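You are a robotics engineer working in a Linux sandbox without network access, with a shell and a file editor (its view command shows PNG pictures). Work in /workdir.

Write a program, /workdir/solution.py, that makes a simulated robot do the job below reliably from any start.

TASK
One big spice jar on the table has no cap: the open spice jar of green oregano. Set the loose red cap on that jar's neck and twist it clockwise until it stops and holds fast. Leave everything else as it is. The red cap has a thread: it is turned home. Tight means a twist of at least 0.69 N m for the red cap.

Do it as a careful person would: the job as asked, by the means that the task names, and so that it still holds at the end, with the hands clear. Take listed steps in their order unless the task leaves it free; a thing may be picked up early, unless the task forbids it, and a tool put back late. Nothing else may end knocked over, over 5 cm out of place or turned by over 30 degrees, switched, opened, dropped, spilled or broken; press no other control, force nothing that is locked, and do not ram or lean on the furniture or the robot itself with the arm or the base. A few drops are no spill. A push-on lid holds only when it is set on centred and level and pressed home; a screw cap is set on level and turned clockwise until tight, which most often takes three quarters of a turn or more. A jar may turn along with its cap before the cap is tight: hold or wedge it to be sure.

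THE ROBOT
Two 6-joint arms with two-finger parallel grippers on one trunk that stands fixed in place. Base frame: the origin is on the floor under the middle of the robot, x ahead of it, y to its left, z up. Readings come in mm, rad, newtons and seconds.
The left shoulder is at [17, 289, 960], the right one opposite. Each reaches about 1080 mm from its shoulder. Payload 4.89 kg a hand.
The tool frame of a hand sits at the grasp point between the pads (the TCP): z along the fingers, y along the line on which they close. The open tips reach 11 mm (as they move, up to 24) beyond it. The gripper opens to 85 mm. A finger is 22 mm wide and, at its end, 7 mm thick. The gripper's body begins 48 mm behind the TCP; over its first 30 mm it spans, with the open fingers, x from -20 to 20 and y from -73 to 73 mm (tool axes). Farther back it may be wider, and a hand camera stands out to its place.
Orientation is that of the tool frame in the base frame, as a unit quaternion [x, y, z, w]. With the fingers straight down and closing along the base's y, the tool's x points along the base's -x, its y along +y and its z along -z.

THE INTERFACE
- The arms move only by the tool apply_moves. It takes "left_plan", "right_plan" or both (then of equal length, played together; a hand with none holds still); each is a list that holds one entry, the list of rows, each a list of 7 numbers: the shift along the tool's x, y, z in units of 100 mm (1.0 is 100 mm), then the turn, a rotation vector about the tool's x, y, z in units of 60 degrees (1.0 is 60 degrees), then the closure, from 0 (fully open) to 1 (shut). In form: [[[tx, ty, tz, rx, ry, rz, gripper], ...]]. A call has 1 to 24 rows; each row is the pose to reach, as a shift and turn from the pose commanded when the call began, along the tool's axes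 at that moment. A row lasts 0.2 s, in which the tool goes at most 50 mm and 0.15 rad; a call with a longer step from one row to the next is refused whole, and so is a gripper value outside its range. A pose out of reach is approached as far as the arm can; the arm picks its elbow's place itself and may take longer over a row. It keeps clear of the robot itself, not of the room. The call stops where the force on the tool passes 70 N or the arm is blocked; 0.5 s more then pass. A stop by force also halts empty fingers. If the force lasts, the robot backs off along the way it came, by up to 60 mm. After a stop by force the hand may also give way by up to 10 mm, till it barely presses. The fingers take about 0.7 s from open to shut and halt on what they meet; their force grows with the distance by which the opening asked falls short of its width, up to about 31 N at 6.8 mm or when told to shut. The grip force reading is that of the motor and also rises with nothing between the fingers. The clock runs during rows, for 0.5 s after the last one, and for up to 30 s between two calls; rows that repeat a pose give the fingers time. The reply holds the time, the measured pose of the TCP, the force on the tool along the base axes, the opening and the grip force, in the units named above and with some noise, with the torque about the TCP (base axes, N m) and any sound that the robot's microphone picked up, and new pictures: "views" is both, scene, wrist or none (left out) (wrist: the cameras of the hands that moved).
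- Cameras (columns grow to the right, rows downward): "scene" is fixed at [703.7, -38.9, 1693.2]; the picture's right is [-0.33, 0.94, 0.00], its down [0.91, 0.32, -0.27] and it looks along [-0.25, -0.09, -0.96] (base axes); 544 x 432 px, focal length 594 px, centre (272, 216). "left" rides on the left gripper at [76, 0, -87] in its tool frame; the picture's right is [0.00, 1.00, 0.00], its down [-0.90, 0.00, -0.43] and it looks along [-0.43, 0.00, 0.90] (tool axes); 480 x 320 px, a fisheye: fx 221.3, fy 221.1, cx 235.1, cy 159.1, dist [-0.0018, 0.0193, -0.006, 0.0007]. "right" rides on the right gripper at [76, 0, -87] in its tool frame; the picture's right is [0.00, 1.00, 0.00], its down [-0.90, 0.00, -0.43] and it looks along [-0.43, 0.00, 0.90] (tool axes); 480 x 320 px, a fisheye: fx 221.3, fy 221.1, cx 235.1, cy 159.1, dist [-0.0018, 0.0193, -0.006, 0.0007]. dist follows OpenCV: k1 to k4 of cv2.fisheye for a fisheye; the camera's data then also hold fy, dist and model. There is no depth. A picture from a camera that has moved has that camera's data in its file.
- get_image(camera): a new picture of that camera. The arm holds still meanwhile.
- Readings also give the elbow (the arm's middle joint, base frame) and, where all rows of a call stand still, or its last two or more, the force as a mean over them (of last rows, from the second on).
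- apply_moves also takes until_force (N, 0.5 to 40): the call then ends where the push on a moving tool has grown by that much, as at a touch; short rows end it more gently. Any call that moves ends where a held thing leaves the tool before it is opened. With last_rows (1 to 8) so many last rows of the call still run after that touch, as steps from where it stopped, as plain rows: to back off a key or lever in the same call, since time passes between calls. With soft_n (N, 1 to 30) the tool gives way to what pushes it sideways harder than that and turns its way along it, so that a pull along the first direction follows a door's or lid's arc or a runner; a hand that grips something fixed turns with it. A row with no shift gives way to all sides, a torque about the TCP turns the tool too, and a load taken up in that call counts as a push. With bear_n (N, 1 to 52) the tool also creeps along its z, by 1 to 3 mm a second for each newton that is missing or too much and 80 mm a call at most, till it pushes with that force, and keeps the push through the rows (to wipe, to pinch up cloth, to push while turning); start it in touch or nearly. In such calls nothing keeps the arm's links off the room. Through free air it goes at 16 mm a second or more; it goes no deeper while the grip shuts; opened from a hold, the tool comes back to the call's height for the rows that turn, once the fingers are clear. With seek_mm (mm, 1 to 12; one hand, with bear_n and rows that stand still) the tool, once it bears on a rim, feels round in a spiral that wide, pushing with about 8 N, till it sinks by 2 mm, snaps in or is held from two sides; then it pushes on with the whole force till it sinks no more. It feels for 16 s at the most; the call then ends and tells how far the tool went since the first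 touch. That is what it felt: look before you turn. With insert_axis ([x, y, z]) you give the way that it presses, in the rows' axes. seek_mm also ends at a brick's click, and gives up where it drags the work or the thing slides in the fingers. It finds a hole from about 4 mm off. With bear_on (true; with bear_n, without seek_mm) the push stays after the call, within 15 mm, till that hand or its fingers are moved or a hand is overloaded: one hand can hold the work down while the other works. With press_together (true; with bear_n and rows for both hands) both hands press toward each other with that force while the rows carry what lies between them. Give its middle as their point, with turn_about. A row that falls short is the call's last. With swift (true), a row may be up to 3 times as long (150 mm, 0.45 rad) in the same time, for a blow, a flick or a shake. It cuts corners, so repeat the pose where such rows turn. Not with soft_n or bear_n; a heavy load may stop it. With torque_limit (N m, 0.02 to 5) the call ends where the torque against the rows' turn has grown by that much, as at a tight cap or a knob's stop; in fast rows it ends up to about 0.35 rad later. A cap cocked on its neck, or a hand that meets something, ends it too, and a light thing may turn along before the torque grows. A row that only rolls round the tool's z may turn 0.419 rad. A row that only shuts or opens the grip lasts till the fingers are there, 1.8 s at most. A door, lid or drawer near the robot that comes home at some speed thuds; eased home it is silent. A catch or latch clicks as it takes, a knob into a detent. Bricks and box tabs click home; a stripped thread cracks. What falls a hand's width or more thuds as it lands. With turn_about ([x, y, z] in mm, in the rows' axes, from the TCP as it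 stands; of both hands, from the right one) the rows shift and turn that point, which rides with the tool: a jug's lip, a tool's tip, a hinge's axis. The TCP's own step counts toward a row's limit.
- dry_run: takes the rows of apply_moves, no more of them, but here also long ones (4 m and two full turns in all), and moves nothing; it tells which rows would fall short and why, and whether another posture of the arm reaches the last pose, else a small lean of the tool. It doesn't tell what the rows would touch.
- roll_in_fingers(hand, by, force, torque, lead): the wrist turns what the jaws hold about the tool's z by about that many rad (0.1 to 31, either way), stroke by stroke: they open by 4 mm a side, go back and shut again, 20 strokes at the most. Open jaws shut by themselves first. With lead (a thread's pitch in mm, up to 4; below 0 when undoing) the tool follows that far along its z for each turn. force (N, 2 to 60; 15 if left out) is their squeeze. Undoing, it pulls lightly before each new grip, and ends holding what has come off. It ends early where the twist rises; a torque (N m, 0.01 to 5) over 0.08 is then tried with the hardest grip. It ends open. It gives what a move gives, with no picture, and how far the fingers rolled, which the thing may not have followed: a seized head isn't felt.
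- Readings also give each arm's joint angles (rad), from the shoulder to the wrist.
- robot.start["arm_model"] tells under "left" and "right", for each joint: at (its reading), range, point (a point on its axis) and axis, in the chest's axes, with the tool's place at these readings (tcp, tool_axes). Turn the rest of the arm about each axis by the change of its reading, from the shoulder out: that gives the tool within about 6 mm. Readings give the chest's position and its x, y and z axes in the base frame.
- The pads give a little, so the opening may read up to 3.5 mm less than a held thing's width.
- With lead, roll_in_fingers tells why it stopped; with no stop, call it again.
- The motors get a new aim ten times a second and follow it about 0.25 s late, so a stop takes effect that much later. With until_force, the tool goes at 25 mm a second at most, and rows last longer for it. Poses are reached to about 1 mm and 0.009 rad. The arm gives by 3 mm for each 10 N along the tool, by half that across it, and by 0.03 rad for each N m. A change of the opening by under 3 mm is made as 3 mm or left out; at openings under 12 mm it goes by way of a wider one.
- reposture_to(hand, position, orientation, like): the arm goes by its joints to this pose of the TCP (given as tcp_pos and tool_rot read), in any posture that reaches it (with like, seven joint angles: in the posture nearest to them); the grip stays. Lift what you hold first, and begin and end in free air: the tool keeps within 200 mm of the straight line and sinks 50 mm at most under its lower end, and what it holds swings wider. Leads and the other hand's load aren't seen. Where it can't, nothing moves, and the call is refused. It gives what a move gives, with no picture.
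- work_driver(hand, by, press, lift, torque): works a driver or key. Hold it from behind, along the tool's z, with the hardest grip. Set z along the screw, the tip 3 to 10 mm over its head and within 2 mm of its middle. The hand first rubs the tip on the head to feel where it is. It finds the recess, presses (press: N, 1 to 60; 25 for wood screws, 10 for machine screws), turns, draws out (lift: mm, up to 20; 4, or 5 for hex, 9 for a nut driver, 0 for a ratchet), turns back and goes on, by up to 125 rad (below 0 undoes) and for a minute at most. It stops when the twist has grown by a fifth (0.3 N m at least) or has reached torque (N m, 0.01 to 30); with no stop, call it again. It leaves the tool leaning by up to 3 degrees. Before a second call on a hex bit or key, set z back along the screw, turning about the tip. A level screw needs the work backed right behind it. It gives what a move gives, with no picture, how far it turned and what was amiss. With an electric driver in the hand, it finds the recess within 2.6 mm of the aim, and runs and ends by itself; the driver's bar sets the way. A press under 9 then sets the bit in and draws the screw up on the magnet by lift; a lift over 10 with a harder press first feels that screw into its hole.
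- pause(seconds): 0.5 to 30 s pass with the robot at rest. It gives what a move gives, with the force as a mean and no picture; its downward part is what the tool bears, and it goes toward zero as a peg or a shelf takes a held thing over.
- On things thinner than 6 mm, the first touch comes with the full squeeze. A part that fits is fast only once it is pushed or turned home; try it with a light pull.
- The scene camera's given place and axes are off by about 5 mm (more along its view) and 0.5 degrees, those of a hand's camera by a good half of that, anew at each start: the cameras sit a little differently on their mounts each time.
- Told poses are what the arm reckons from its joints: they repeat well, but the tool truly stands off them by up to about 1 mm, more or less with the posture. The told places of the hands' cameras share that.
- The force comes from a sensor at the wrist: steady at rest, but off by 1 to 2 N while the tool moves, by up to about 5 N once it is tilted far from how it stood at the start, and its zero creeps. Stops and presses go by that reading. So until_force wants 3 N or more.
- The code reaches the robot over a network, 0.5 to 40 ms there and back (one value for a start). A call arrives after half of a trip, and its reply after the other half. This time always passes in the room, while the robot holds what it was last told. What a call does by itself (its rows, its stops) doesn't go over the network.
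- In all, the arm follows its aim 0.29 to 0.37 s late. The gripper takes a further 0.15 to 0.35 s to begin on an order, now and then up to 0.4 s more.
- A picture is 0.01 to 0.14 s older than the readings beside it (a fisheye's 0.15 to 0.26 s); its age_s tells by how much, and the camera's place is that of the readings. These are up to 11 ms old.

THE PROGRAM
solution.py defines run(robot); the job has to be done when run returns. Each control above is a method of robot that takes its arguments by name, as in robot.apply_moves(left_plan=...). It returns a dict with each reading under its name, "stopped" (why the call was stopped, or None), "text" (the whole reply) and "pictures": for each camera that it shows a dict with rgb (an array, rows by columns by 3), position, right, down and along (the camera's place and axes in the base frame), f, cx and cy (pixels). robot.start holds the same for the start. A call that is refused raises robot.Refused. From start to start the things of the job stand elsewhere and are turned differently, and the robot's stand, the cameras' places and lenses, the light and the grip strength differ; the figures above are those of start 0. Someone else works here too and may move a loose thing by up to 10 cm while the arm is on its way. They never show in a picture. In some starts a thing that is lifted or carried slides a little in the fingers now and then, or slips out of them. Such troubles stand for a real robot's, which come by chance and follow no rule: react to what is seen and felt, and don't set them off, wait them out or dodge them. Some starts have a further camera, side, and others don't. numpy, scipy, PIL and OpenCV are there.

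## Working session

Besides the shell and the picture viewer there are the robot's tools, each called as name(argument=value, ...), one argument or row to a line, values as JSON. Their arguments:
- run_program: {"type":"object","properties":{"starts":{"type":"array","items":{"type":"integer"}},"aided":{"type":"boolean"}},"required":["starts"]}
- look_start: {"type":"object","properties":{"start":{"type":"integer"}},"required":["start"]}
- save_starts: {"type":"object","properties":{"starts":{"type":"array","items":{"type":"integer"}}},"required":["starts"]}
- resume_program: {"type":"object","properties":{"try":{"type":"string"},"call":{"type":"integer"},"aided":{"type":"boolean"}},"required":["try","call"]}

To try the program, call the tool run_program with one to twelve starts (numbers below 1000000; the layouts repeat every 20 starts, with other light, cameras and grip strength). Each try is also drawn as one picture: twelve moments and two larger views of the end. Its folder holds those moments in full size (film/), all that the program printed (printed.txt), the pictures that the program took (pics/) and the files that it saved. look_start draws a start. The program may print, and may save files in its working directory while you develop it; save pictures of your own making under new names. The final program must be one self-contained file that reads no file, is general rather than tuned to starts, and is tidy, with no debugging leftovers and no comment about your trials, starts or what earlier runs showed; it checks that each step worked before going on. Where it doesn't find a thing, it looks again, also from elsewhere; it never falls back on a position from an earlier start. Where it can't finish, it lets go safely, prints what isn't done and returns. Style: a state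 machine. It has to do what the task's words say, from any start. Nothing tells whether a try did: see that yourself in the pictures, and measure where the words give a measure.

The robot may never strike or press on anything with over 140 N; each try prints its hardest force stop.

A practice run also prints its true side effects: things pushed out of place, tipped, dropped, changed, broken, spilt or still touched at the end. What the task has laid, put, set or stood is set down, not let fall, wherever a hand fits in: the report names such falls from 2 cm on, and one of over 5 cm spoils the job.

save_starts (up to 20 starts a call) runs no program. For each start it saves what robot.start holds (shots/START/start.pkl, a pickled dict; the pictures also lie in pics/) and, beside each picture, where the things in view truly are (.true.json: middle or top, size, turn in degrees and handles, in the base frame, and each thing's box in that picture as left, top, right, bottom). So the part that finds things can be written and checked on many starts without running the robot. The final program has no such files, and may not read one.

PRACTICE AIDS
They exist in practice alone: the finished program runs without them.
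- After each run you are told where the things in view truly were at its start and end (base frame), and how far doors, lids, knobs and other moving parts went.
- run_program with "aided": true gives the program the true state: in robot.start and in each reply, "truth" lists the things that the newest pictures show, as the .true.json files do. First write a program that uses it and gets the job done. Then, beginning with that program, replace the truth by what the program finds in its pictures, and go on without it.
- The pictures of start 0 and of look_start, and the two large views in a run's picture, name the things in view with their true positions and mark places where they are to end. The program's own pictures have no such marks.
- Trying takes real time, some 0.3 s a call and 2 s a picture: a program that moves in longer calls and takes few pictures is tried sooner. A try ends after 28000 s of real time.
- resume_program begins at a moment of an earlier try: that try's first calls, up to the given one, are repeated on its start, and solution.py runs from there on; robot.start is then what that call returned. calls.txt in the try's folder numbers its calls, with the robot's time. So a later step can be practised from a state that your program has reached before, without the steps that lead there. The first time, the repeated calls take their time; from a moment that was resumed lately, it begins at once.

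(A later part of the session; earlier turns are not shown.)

run_program(
  starts=[816640,335001,972462,470123,905184,969985,854826,694927,38208,610509,326630,850831],
)

```text
start 816640: the program ran to its end; ended at 153 s after 81 calls; force stops 0; side effects: none; picture: runs/016_start816640/film.png
truly, at the start (base frame, mm): big spice jar middle [634.0, -109.0, 842.0], turned -5.0 degrees; red cap middle [692.0, -235.0, 935.0], turned -172.0 degrees; red cap middle [700.0, -315.0, 935.0], turned -164.0 degrees; lid middle [785.0, -365.0, 988.0], turned -130.0 degrees; big spice jar middle [692.0, -235.0, 842.0], turned -172.0 degrees; big spice jar middle [700.0, -315.0, 842.0], turned -164.0 degrees; vinegar bottle middle [785.0, -365.0, 876.0], turned -130.0 degrees; flatbread press lid middle [667.0, -530.0, 886.0], turned to 0.0 degrees (shut 0.0, open 60.0); small pot lid middle [765.0, -25.0, 893.0], turned 180.0 degrees; clear food tub middle [797.0, -172.0, 820.0], turned 180.0 degrees; round flatbread press middle [679.0, -553.0, 891.0], turned -152.0 degrees; red cap middle [650.0, 50.0, 769.0], turned 180.0 degrees; slotted wooden block middle [818.0, 180.0, 852.0], turned 179.0 degrees
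truly, at the end (base frame, mm): big spice jar middle [634.0, -108.0, 842.0], turned -5.0 degrees; red cap middle [700.0, -315.0, 935.0], turned -164.0 degrees; red cap middle [634.0, -108.0, 935.0], turned 36.0 degrees; red cap middle [692.0, -235.0, 935.0], turned -172.0 degrees; small pot lid middle [765.0, -25.0, 893.0], turned 180.0 degrees; flatbread press lid middle [667.0, -530.0, 886.0], turned to 0.0 degrees (shut 0.0, open 60.0); lid middle [785.0, -365.0, 988.0], turned -130.0 degrees; big spice jar middle [700.0, -315.0, 842.0], turned -164.0 degrees; big spice jar middle [692.0, -235.0, 842.0], turned -172.0 degrees; slotted wooden block middle [818.0, 180.0, 852.0], turned 179.0 degrees; round flatbread press middle [679.0, -553.0, 891.0], turned -152.0 degrees; steel pot middle [765.0, -25.0, 817.0], turned 180.0 degrees; vinegar bottle middle [785.0, -365.0, 876.0], turned -130.0 degrees
truly, parts that move: flatbread press lid turns from 0 (shut) to 60 (open) degrees: 0 at the start, 0 to 0 on the way, 0 at the end
Done: the cap is on the jar, turned by 262 degrees and tightened with 1.01 N m.

start 335001: the program ran to its end; ended at 159 s after 80 calls; force stops 0; side effects: none; picture: runs/016_start335001/film.png
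truly, at the start (base frame, mm): big spice jar middle [638.0, -44.0, 842.0], turned 88.0 degrees; red cap middle [692.0, -185.0, 935.0], turned -172.0 degrees; red cap middle [700.0, -265.0, 935.0], turned -164.0 degrees; lid middle [785.0, -315.0, 988.0], turned -130.0 degrees; big spice jar middle [692.0, -185.0, 842.0], turned -172.0 degrees; big spice jar middle [700.0, -265.0, 842.0], turned -164.0 degrees; small pot lid middle [765.0, 25.0, 893.0], turned 180.0 degrees; vinegar bottle middle [785.0, -315.0, 876.0], turned -130.0 degrees; clear food tub middle [797.0, -122.0, 820.0], turned 180.0 degrees; flatbread press lid middle [667.0, -480.0, 886.0], turned to 0.0 degrees (shut 0.0, open 60.0); slotted wooden block middle [818.0, 230.0, 852.0], turned 179.0 degrees; red cap middle [650.0, 100.0, 769.0], turned 180.0 degrees; steel pot middle [765.0, 25.0, 817.0], turned 180.0 degrees
truly, at the end (base frame, mm): big spice jar middle [638.0, -44.0, 842.0], turned 88.0 degrees; red cap middle [638.0, -44.0, 935.0], turned 38.0 degrees; red cap middle [700.0, -265.0, 935.0], turned -164.0 degrees; red cap middle [692.0, -185.0, 935.0], turned -172.0 degrees; flatbread press lid middle [667.0, -480.0, 886.0], turned to 0.0 degrees (shut 0.0, open 60.0); small pot lid middle [765.0, 25.0, 893.0], turned 180.0 degrees; lid middle [785.0, -315.0, 988.0], turned -130.0 degrees; big spice jar middle [700.0, -265.0, 842.0], turned -164.0 degrees; round flatbread press middle [679.0, -503.0, 891.0], turned -152.0 degrees; big spice jar middle [692.0, -185.0, 842.0], turned -172.0 degrees; steel pot middle [765.0, 25.0, 817.0], turned 180.0 degrees; slotted wooden block middle [818.0, 230.0, 852.0], turned 179.0 degrees; vinegar bottle middle [785.0, -315.0, 876.0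], turned -130.0 degrees
truly, parts that move: flatbread press lid turns from 0 (shut) to 60 (open) degrees: 0 at the start, 0 to 0 on the way, 0 at the end
Done: the cap is on the jar, turned by 262 degrees and tightened with 1.03 N m.

start 972462: the program ran to its end; ended at 160 s after 79 calls; force stops 0; side effects: none; picture: runs/016_start972462/film.png
truly, at the start (base frame, mm): big spice jar middle [682.0, -8.0, 842.0], turned 67.0 degrees; red cap middle [742.0, -135.0, 935.0], turned -172.0 degrees; red cap middle [750.0, -215.0, 935.0], turned -164.0 degrees; small pot lid middle [815.0, 75.0, 893.0], turned 180.0 degrees; lid middle [835.0, -265.0, 988.0], turned -130.0 degrees; red cap middle [700.0, 150.0, 769.0], turned 180.0 degrees; slotted wooden block middle [868.0, 280.0, 852.0], turned 179.0 degrees; big spice jar middle [742.0, -135.0, 842.0], turned -172.0 degrees; big spice jar middle [750.0, -215.0, 842.0], turned -164.0 degrees; steel pot middle [815.0, 75.0, 817.0], turned 180.0 degrees; flatbread press lid middle [717.0, -430.0, 886.0], turned to 0.0 degrees (shut 0.0, open 60.0); vinegar bottle middle [835.0, -265.0, 876.0], turned -130.0 degrees
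truly, at the end (base frame, mm): big spice jar middle [682.0, -7.0, 842.0], turned 67.0 degrees; red cap middle [682.0, -7.0, 935.0], turned 43.0 degrees; small pot lid middle [815.0, 75.0, 893.0], turned 180.0 degrees; red cap middle [742.0, -135.0, 935.0], turned -172.0 degrees; flatbread press lid middle [717.0, -430.0, 886.0], turned to 0.0 degrees (shut 0.0, open 60.0); red cap middle [750.0, -215.0, 935.0], turned -164.0 degrees; steel pot middle [815.0, 75.0, 817.0], turned 180.0 degrees; round flatbread press middle [729.0, -453.0, 891.0], turned -152.0 degrees; big spice jar middle [742.0, -135.0, 842.0], turned -172.0 degrees; lid middle [835.0, -265.0, 988.0], turned -130.0 degrees; big spice jar middle [750.0, -215.0, 842.0], turned -164.0 degrees; slotted wooden block middle [868.0, 280.0, 852.0], turned 179.0 degrees
truly, parts that move: flatbread press lid turns from 0 (shut) to 60 (open) degrees: 0 at the start, 0 to 0 on the way, 0 at the end
Done: the cap is on the jar, turned by 262 degrees and tightened with 1.02 N m.

start 470123: the program ran to its end; ended at 158 s after 80 calls; force stops 0; side effects: none; picture: runs/016_start470123/film.png
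truly, at the start (base frame, mm): big spice jar middle [628.0, -72.0, 842.0], turned -80.0 degrees; red cap middle [700.0, -265.0, 935.0], turned -164.0 degrees; lid middle [785.0, -315.0, 988.0], turned -130.0 degrees; red cap middle [692.0, -185.0, 935.0], turned -172.0 degrees; big spice jar middle [700.0, -265.0, 842.0], turned -164.0 degrees; flatbread press lid middle [667.0, -480.0, 886.0], turned to 0.0 degrees (shut 0.0, open 60.0); big spice jar middle [692.0, -185.0, 842.0], turned -172.0 degrees; vinegar bottle middle [785.0, -315.0, 876.0], turned -130.0 degrees; round flatbread press middle [679.0, -503.0, 891.0], turned -152.0 degrees; slotted wooden block middle [818.0, 230.0, 852.0], turned 179.0 degrees; clear food tub middle [797.0, -122.0, 820.0], turned 180.0 degrees; small pot lid middle [765.0, 25.0, 893.0], turned 180.0 degrees; red cap middle [650.0, 100.0, 769.0], turned 180.0 degrees
truly, at the end (base frame, mm): big spice jar middle [628.0, -73.0, 842.0], turned -81.0 degrees; red cap middle [628.0, -73.0, 935.0], turned 24.0 degrees; red cap middle [700.0, -265.0, 935.0], turned -164.0 degrees; small pot lid middle [765.0, 25.0, 893.0], turned 180.0 degrees; red cap middle [692.0, -185.0, 935.0], turned -172.0 degrees; flatbread press lid middle [667.0, -480.0, 886.0], turned to 0.0 degrees (shut 0.0, open 60.0); lid middle [785.0, -315.0, 988.0], turned -130.0 degrees; big spice jar middle [700.0, -265.0, 842.0], turned -164.0 degrees; round flatbread press middle [679.0, -503.0, 891.0], turned -152.0 degrees; big spice jar middle [692.0, -185.0, 842.0], turned -172.0 degrees; steel pot middle [765.0, 25.0, 817.0], turned 180.0 degrees; slotted wooden block middle [818.0, 230.0, 852.0], turned 179.0 degrees; vinegar bottle middle [785.0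, -315.0, 876.0], turned -130.0 degrees
truly, parts that move: flatbread press lid turns from 0 (shut) to 60 (open) degrees: 0 at the start, 0 to 0 on the way, 0 at the end
Done: the cap is on the jar, turned by 276 degrees and tightened with 1.01 N m.

start 905184: the program ran to its end; ended at 162 s after 83 calls; force stops 0; side effects: none; picture: runs/016_start905184/film.png
truly, at the start (base frame, mm): big spice jar middle [683.0, 1.0, 842.0], turned 176.0 degrees; red cap middle [742.0, -185.0, 935.0], turned -172.0 degrees; red cap middle [750.0, -265.0, 935.0], turned -164.0 degrees; slotted wooden block middle [868.0, 230.0, 852.0], turned 179.0 degrees; lid middle [835.0, -315.0, 988.0], turned -130.0 degrees; big spice jar middle [742.0, -185.0, 842.0], turned -172.0 degrees; red cap middle [700.0, 100.0, 769.0], turned 180.0 degrees; big spice jar middle [750.0, -265.0, 842.0], turned -164.0 degrees; small pot lid middle [815.0, 25.0, 893.0], turned 180.0 degrees; vinegar bottle middle [835.0, -315.0, 876.0], turned -130.0 degrees
truly, at the end (base frame, mm): big spice jar middle [683.0, 1.0, 842.0], turned 176.0 degrees; red cap middle [683.0, 1.0, 935.0], turned 48.0 degrees; small pot lid middle [815.0, 25.0, 893.0], turned 180.0 degrees; red cap middle [750.0, -265.0, 935.0], turned -164.0 degrees; steel pot middle [815.0, 25.0, 817.0], turned 180.0 degrees; red cap middle [742.0, -185.0, 935.0], turned -172.0 degrees; flatbread press lid middle [717.0, -480.0, 886.0], turned to 0.0 degrees (shut 0.0, open 60.0); slotted wooden block middle [868.0, 230.0, 852.0], turned 179.0 degrees; big spice jar middle [742.0, -185.0, 842.0], turned -172.0 degrees; lid middle [835.0, -315.0, 988.0], turned -130.0 degrees; round flatbread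 press middle [729.0, -503.0, 891.0], turned -152.0 degrees; big spice jar middle [750.0, -265.0, 842.0], turned -164.0 degrees
truly, parts that move: flatbread press lid turns from 0 (shut) to 60 (open) degrees: 0 at the start, 0 to 0 on the way, 0 at the end
Done: the cap is on the jar, turned by 262 degrees and tightened with 1.04 N m.

start 969985: the program ran to its end; ended at 160 s after 80 calls; force stops 0; side effects: none; picture: runs/016_start969985/film.png
truly, at the start (base frame, mm): big spice jar middle [633.0, 31.0, 842.0], turned -17.0 degrees; red cap middle [692.0, -135.0, 935.0], turned -172.0 degrees; red cap middle [700.0, -215.0, 935.0], turned -164.0 degrees; lid middle [785.0, -265.0, 988.0], turned -130.0 degrees; big spice jar middle [692.0, -135.0, 842.0], turned -172.0 degrees; big spice jar middle [700.0, -215.0, 842.0], turned -164.0 degrees; vinegar bottle middle [785.0, -265.0, 876.0], turned -130.0 degrees; small pot lid middle [765.0, 75.0, 893.0], turned -180.0 degrees; flatbread press lid middle [667.0, -430.0, 886.0], turned to 0.0 degrees (shut 0.0, open 60.0); slotted wooden block middle [818.0, 280.0, 852.0], turned 179.0 degrees; clear food tub middle [797.0, -72.0, 820.0], turned -180.0 degrees; red cap middle [650.0, 150.0, 769.0], turned -180.0 degrees; steel pot middle [765.0, 75.0, 817.0], turned -180.0 degrees; round flatbread press middle [680.0, -453.0, 891.0], turned -152.0 degrees
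truly, at the end (base frame, mm): big spice jar middle [634.0, 32.0, 842.0], turned -17.0 degrees; red cap middle [634.0, 32.0, 935.0], turned 45.0 degrees; small pot lid middle [765.0, 75.0, 893.0], turned -180.0 degrees; flatbread press lid middle [667.0, -430.0, 886.0], turned to 0.0 degrees (shut 0.0, open 60.0); red cap middle [700.0, -215.0, 935.0], turned -164.0 degrees; red cap middle [692.0, -135.0, 935.0], turned -172.0 degrees; round flatbread press middle [680.0, -453.0, 891.0], turned -152.0 degrees; lid middle [785.0, -265.0, 988.0], turned -130.0 degrees; steel pot middle [765.0, 75.0, 817.0], turned -180.0 degrees; big spice jar middle [700.0, -215.0, 842.0], turned -164.0 degrees; big spice jar middle [692.0, -135.0, 842.0], turned -172.0 degrees; slotted wooden block middle [818.0, 280.0, 852.0], turned 179.0 degrees; vinegar bottle middle [785.0, -265.0, 876.0], turned -130.0 degrees; clear food tub middle [797.0, -72.0, 820.0], turned -180.0 degrees
truly, parts that move: flatbread press lid turns from 0 (shut) to 60 (open) degrees: 0 at the start, 0 to 0 on the way, 0 at the end
Done: the cap is on the jar, turned by 262 degrees and tightened with 1.01 N m.

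start 854826: the program ran to its end; ended at 156 s after 81 calls; force stops 0; side effects: none; picture: runs/016_start854826/film.png
truly, at the start (base frame, mm): big spice jar middle [632.0, -20.0, 842.0], turned -18.0 degrees; red cap middle [700.0, -215.0, 935.0], turned -164.0 degrees; red cap middle [692.0, -135.0, 935.0], turned -172.0 degrees; lid middle [785.0, -265.0, 988.0], turned -130.0 degrees; big spice jar middle [700.0, -215.0, 842.0], turned -164.0 degrees; big spice jar middle [692.0, -135.0, 842.0], turned -172.0 degrees; flatbread press lid middle [667.0, -430.0, 886.0], turned to 0.0 degrees (shut 0.0, open 60.0); vinegar bottle middle [785.0, -265.0, 876.0], turned -130.0 degrees; round flatbread press middle [679.0, -453.0, 891.0], turned -152.0 degrees; white cap middle [865.0, -465.0, 1029.0], turned -160.0 degrees; clear food tub middle [797.0, -72.0, 820.0], turned 180.0 degrees; small pot lid middle [765.0, 75.0, 893.0], turned 180.0 degrees; slotted wooden block middle [818.0, 280.0, 852.0], turned 179.0 degrees; clear bag middle [885.0, -175.0, 808.0]; napkin ring middle [859.0, -175.0, 777.0], turned -180.0 degrees; gallon jug middle [869.0, -478.0, 891.0], turned -160.0 degrees
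truly, at the end (base frame, mm): big spice jar middle [632.0, -21.0, 842.0], turned -19.0 degrees; red cap middle [632.0, -21.0, 935.0], turned 40.0 degrees; flatbread press lid middle [667.0, -430.0, 886.0], turned to 0.0 degrees (shut 0.0, open 60.0); red cap middle [700.0, -215.0, 935.0], turned -164.0 degrees; small pot lid middle [765.0, 75.0, 893.0], turned 180.0 degrees; red cap middle [692.0, -135.0, 935.0], turned -172.0 degrees; round flatbread press middle [679.0, -453.0, 891.0], turned -152.0 degrees; lid middle [785.0, -265.0, 988.0], turned -130.0 degrees; big spice jar middle [700.0, -215.0, 842.0], turned -164.0 degrees; steel pot middle [765.0, 75.0, 817.0], turned 180.0 degrees; big spice jar middle [692.0, -135.0, 842.0], turned -172.0 degrees; slotted wooden block middle [818.0, 280.0, 852.0], turned 179.0 degrees; vinegar bottle middle [785.0, -265.0, 876.0], turned -130.0 degrees
truly, parts that move: flatbread press lid turns from 0 (shut) to 60 (open) degrees: 0 at the start, 0 to 0 on the way, 0 at the end
Done: the cap is on the jar, turned by 261 degrees and tightened with 1.02 N m.

start 694927: the program ran to its end; ended at 153 s after 81 calls; force stops 0; side effects: none; picture: runs/016_start694927/film.png
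truly, at the start (base frame, mm): big spice jar middle [678.0, -34.0, 842.0], turned 108.0 degrees; red cap middle [742.0, -185.0, 935.0], turned -172.0 degrees; red cap middle [750.0, -265.0, 935.0], turned -164.0 degrees; lid middle [835.0, -315.0, 988.0], turned -130.0 degrees; big spice jar middle [742.0, -185.0, 842.0], turned -172.0 degrees; big spice jar middle [750.0, -265.0, 842.0], turned -164.0 degrees; flatbread press lid middle [717.0, -480.0, 886.0], turned to 0.0 degrees (shut 0.0, open 60.0); vinegar bottle middle [835.0, -315.0, 876.0], turned -130.0 degrees; round flatbread press middle [729.0, -503.0, 891.0], turned -152.0 degrees
truly, at the end (base frame, mm): big spice jar middle [676.0, -33.0, 842.0], turned 111.0 degrees; red cap middle [676.0, -33.0, 935.0], turned 39.0 degrees; red cap middle [750.0, -265.0, 935.0], turned -164.0 degrees; small pot lid middle [815.0, 25.0, 893.0], turned 180.0 degrees; flatbread press lid middle [717.0, -480.0, 886.0], turned to 0.0 degrees (shut 0.0, open 60.0); red cap middle [742.0, -185.0, 935.0], turned -172.0 degrees; lid middle [835.0, -315.0, 988.0], turned -130.0 degrees; round flatbread press middle [729.0, -503.0, 891.0], turned -152.0 degrees; big spice jar middle [750.0, -265.0, 842.0], turned -164.0 degrees; steel pot middle [815.0, 25.0, 817.0], turned 180.0 degrees; big spice jar middle [742.0, -185.0, 842.0], turned -172.0 degrees
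truly, parts that move: flatbread press lid turns from 0 (shut) to 60 (open) degrees: 0 at the start, 0 to 0 on the way, 0 at the end
Done: the cap is on the jar, turned by 260 degrees and tightened with 1.01 N m.

start 38208: the program ran to its end; ended at 156 s after 82 calls; force stops 0; side effects: none; picture: runs/016_start38208/film.png
truly, at the start (base frame, mm): big spice jar middle [635.0, -60.0, 842.0], turned -171.0 degrees; red cap middle [700.0, -265.0, 935.0], turned -164.0 degrees; red cap middle [692.0, -185.0, 935.0], turned -172.0 degrees; lid middle [785.0, -315.0, 988.0], turned -130.0 degrees; big spice jar middle [700.0, -265.0, 842.0], turned -164.0 degrees; big spice jar middle [692.0, -185.0, 842.0], turned -172.0 degrees; flatbread press lid middle [667.0, -480.0, 886.0], turned to 0.0 degrees (shut 0.0, open 60.0); vinegar bottle middle [785.0, -315.0, 876.0], turned -130.0 degrees; round flatbread press middle [679.0, -503.0, 891.0], turned -152.0 degrees; small pot lid middle [765.0, 25.0, 893.0], turned 180.0 degrees; red cap middle [650.0, 100.0, 769.0], turned 180.0 degrees; slotted wooden block middle [818.0, 230.0, 852.0], turned 179.0 degrees
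truly, at the end (base frame, mm): big spice jar middle [634.0, -59.0, 842.0], turned -171.0 degrees; red cap middle [634.0, -59.0, 935.0], turned 36.0 degrees; red cap middle [700.0, -265.0, 935.0], turned -164.0 degrees; red cap middle [692.0, -185.0, 935.0], turned -172.0 degrees; flatbread press lid middle [667.0, -480.0, 886.0], turned to 0.0 degrees (shut 0.0, open 60.0); small pot lid middle [765.0, 25.0, 893.0], turned 180.0 degrees; lid middle [785.0, -315.0, 988.0], turned -130.0 degrees; big spice jar middle [700.0, -265.0, 842.0], turned -164.0 degrees; round flatbread press middle [679.0, -503.0, 891.0], turned -152.0 degrees; big spice jar middle [692.0, -185.0, 842.0], turned -172.0 degrees; steel pot middle [765.0, 25.0, 817.0], turned 180.0 degrees; slotted wooden block middle [818.0, 230.0, 852.0], turned 179.0 degrees; vinegar bottle middle [785.0, -315.0, 876.0], turned -130.0 degrees
truly, parts that move: flatbread press lid turns from 0 (shut) to 60 (open) degrees: 0 at the start, 0 to 0 on the way, 0 at the end
Done: the cap is on the jar, turned by 263 degrees and tightened with 1.01 N m.

start 610509: the program ran to its end; ended at 156 s after 81 calls; force stops 0; side effects: none; picture: runs/016_start610509/film.png
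truly, at the start (base frame, mm): big spice jar middle [627.0, -65.0, 842.0], turned 179.0 degrees; red cap middle [692.0, -185.0, 935.0], turned -172.0 degrees; red cap middle [700.0, -265.0, 935.0], turned -164.0 degrees; small pot lid middle [765.0, 25.0, 893.0], turned 180.0 degrees; lid middle [785.0, -315.0, 988.0], turned -130.0 degrees; big spice jar middle [692.0, -185.0, 842.0], turned -172.0 degrees; slotted wooden block middle [818.0, 230.0, 852.0], turned 179.0 degrees; red cap middle [650.0, 100.0, 769.0], turned 180.0 degrees; big spice jar middle [700.0, -265.0, 842.0], turned -164.0 degrees; steel pot middle [765.0, 25.0, 817.0], turned 180.0 degrees; vinegar bottle middle [785.0, -315.0, 876.0], turned -130.0 degrees; flatbread press lid middle [667.0, -480.0, 886.0], turned to 0.0 degrees (shut 0.0, open 60.0); clear food tub middle [797.0, -122.0, 820.0], turned 180.0 degrees; round flatbread press middle [679.0, -503.0, 891.0], turned -152.0 degrees; casserole lid middle [1015.0, 185.0, 919.0], turned 180.0 degrees
truly, at the end (base frame, mm): big spice jar middle [627.0, -65.0, 842.0], turned 178.0 degrees; red cap middle [627.0, -65.0, 935.0], turned 32.0 degrees; small pot lid middle [765.0, 25.0, 893.0], turned 180.0 degrees; red cap middle [700.0, -265.0, 935.0], turned -164.0 degrees; red cap middle [692.0, -185.0, 935.0], turned -172.0 degrees; flatbread press lid middle [667.0, -480.0, 886.0], turned to 0.0 degrees (shut 0.0, open 60.0); steel pot middle [765.0, 25.0, 817.0], turned 180.0 degrees; slotted wooden block middle [818.0, 230.0, 852.0], turned 179.0 degrees; lid middle [785.0, -315.0, 988.0], turned -130.0 degrees; big spice jar middle [700.0, -265.0, 842.0], turned -164.0 degrees; round flatbread press middle [679.0, -503.0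, 891.0], turned -152.0 degrees; big spice jar middle [692.0, -185.0, 842.0], turned -172.0 degrees; clear food tub middle [797.0, -122.0, 820.0], turned 180.0 degrees; vinegar bottle middle [785.0, -315.0, 876.0], turned -130.0 degrees
truly, parts that move: flatbread press lid turns from 0 (shut) to 60 (open) degrees: 0 at the start, 0 to 0 on the way, 0 at the end
Done: the cap is on the jar, turned by 262 degrees and tightened with 1.03 N m.

start 326630: the program ran to its end; ended at 155 s after 79 calls; force stops 0; side effects: none; picture: runs/016_start326630/film.png
truly, at the start (base frame, mm): big spice jar middle [627.0, -42.0, 842.0], turned -99.0 degrees; red cap middle [692.0, -185.0, 935.0], turned -172.0 degrees; red cap middle [700.0, -265.0, 935.0], turned -164.0 degrees; lid middle [785.0, -315.0, 988.0], turned -130.0 degrees; slotted wooden block middle [818.0, 230.0, 852.0], turned 179.0 degrees; big spice jar middle [692.0, -185.0, 842.0], turned -172.0 degrees; small pot lid middle [765.0, 25.0, 893.0], turned 180.0 degrees; big spice jar middle [700.0, -265.0, 842.0], turned -164.0 degrees; red cap middle [650.0, 100.0, 769.0], turned 180.0 degrees; flatbread press lid middle [667.0, -480.0, 886.0], turned to 0.0 degrees (shut 0.0, open 60.0); vinegar bottle middle [785.0, -315.0, 876.0], turned -130.0 degrees; steel pot middle [765.0, 25.0, 817.0], turned 180.0 degrees; round flatbread press middle [679.0, -503.0, 891.0], turned -152.0 degrees; clear food tub middle [797.0, -122.0, 820.0], turned 180.0 degrees
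truly, at the end (base frame, mm): big spice jar middle [628.0, -40.0, 842.0], turned -98.0 degrees; red cap middle [628.0, -40.0, 935.0], turned 35.0 degrees; small pot lid middle [765.0, 25.0, 893.0], turned 180.0 degrees; red cap middle [700.0, -265.0, 935.0], turned -164.0 degrees; red cap middle [692.0, -185.0, 935.0], turned -172.0 degrees; flatbread press lid middle [667.0, -480.0, 886.0], turned to 0.0 degrees (shut 0.0, open 60.0); steel pot middle [765.0, 25.0, 817.0], turned 180.0 degrees; slotted wooden block middle [818.0, 230.0, 852.0], turned 179.0 degrees; lid middle [785.0, -315.0, 988.0], turned -130.0 degrees; big spice jar middle [700.0, -265.0, 842.0], turned -164.0 degrees; round flatbread press middle [679.0, -503.0, 891.0], turned -152.0 degrees; big spice jar middle [692.0, -185.0, 842.0], turned -172.0 degrees; vinegar bottle middle [785.0, -315.0, 876.0], turned -130.0 degrees; clear food tub middle [797.0, -122.0, 820.0], turned 180.0 degrees
truly, parts that move: flatbread press lid turns from 0 (shut) to 60 (open) degrees: 0 at the start, 0 to 0 on the way, 0 at the end
Done: the cap is on the jar, turned by 262 degrees and tightened with 1.03 N m.

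start 850831: the program ran to its end; ended at 155 s after 82 calls; force stops 0; side effects: none; picture: runs/016_start850831/film.png
truly, at the start (base frame, mm): big spice jar middle [632.0, -67.0, 842.0], turned -173.0 degrees; red cap middle [692.0, -235.0, 935.0], turned -172.0 degrees; red cap middle [700.0, -315.0, 935.0], turned -164.0 degrees; lid middle [785.0, -365.0, 988.0], turned -130.0 degrees; red cap middle [650.0, 50.0, 769.0], turned 180.0 degrees; big spice jar middle [692.0, -235.0, 842.0], turned -172.0 degrees; big spice jar middle [700.0, -315.0, 842.0], turned -164.0 degrees; small pot lid middle [765.0, -25.0, 893.0], turned 180.0 degrees; slotted wooden block middle [818.0, 180.0, 852.0], turned 179.0 degrees; flatbread press lid middle [667.0, -530.0, 886.0], turned to 0.0 degrees (shut 0.0, open 60.0); vinegar bottle middle [785.0, -365.0, 876.0], turned -130.0 degrees; steel pot middle [765.0, -25.0, 817.0], turned 180.0 degrees; round flatbread press middle [679.0, -553.0, 891.0], turned -152.0 degrees
truly, at the end (base frame, mm): big spice jar middle [632.0, -65.0, 842.0], turned -172.0 degrees; red cap middle [632.0, -65.0, 935.0], turned 37.0 degrees; small pot lid middle [765.0, -25.0, 893.0], turned 180.0 degrees; red cap middle [700.0, -315.0, 935.0], turned -164.0 degrees; red cap middle [692.0, -235.0, 935.0], turned -172.0 degrees; slotted wooden block middle [818.0, 180.0, 852.0], turned 179.0 degrees; steel pot middle [765.0, -25.0, 817.0], turned 180.0 degrees; flatbread press lid middle [667.0, -530.0, 886.0], turned to 0.0 degrees (shut 0.0, open 60.0); lid middle [785.0, -365.0, 988.0], turned -130.0 degrees; big spice jar middle [700.0, -315.0, 842.0], turned -164.0 degrees; big spice jar middle [692.0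, -235.0, 842.0], turned -172.0 degrees; round flatbread press middle [679.0, -553.0, 891.0], turned -152.0 degrees; vinegar bottle middle [785.0, -365.0, 876.0], turned -130.0 degrees
truly, parts that move: flatbread press lid turns from 0 (shut) to 60 (open) degrees: 0 at the start, 0 to 0 on the way, 0 at the end
Done: the cap is on the jar, turned by 261 degrees and tightened with 1.02 N m.
```

```bash
cd /workdir; cmp work/main.py solution.py && echo same; ls runs | tail -14; cmp runs/016_start470123/solution.py solution.py && echo tried-version
```

```text
same
015_start128
015_start129
016_start326630
016_start335001
016_start38208
016_start470123
016_start610509
016_start694927
016_start816640
016_start850831
016_start854826
016_start905184
016_start969985
016_start972462
tried-version
```

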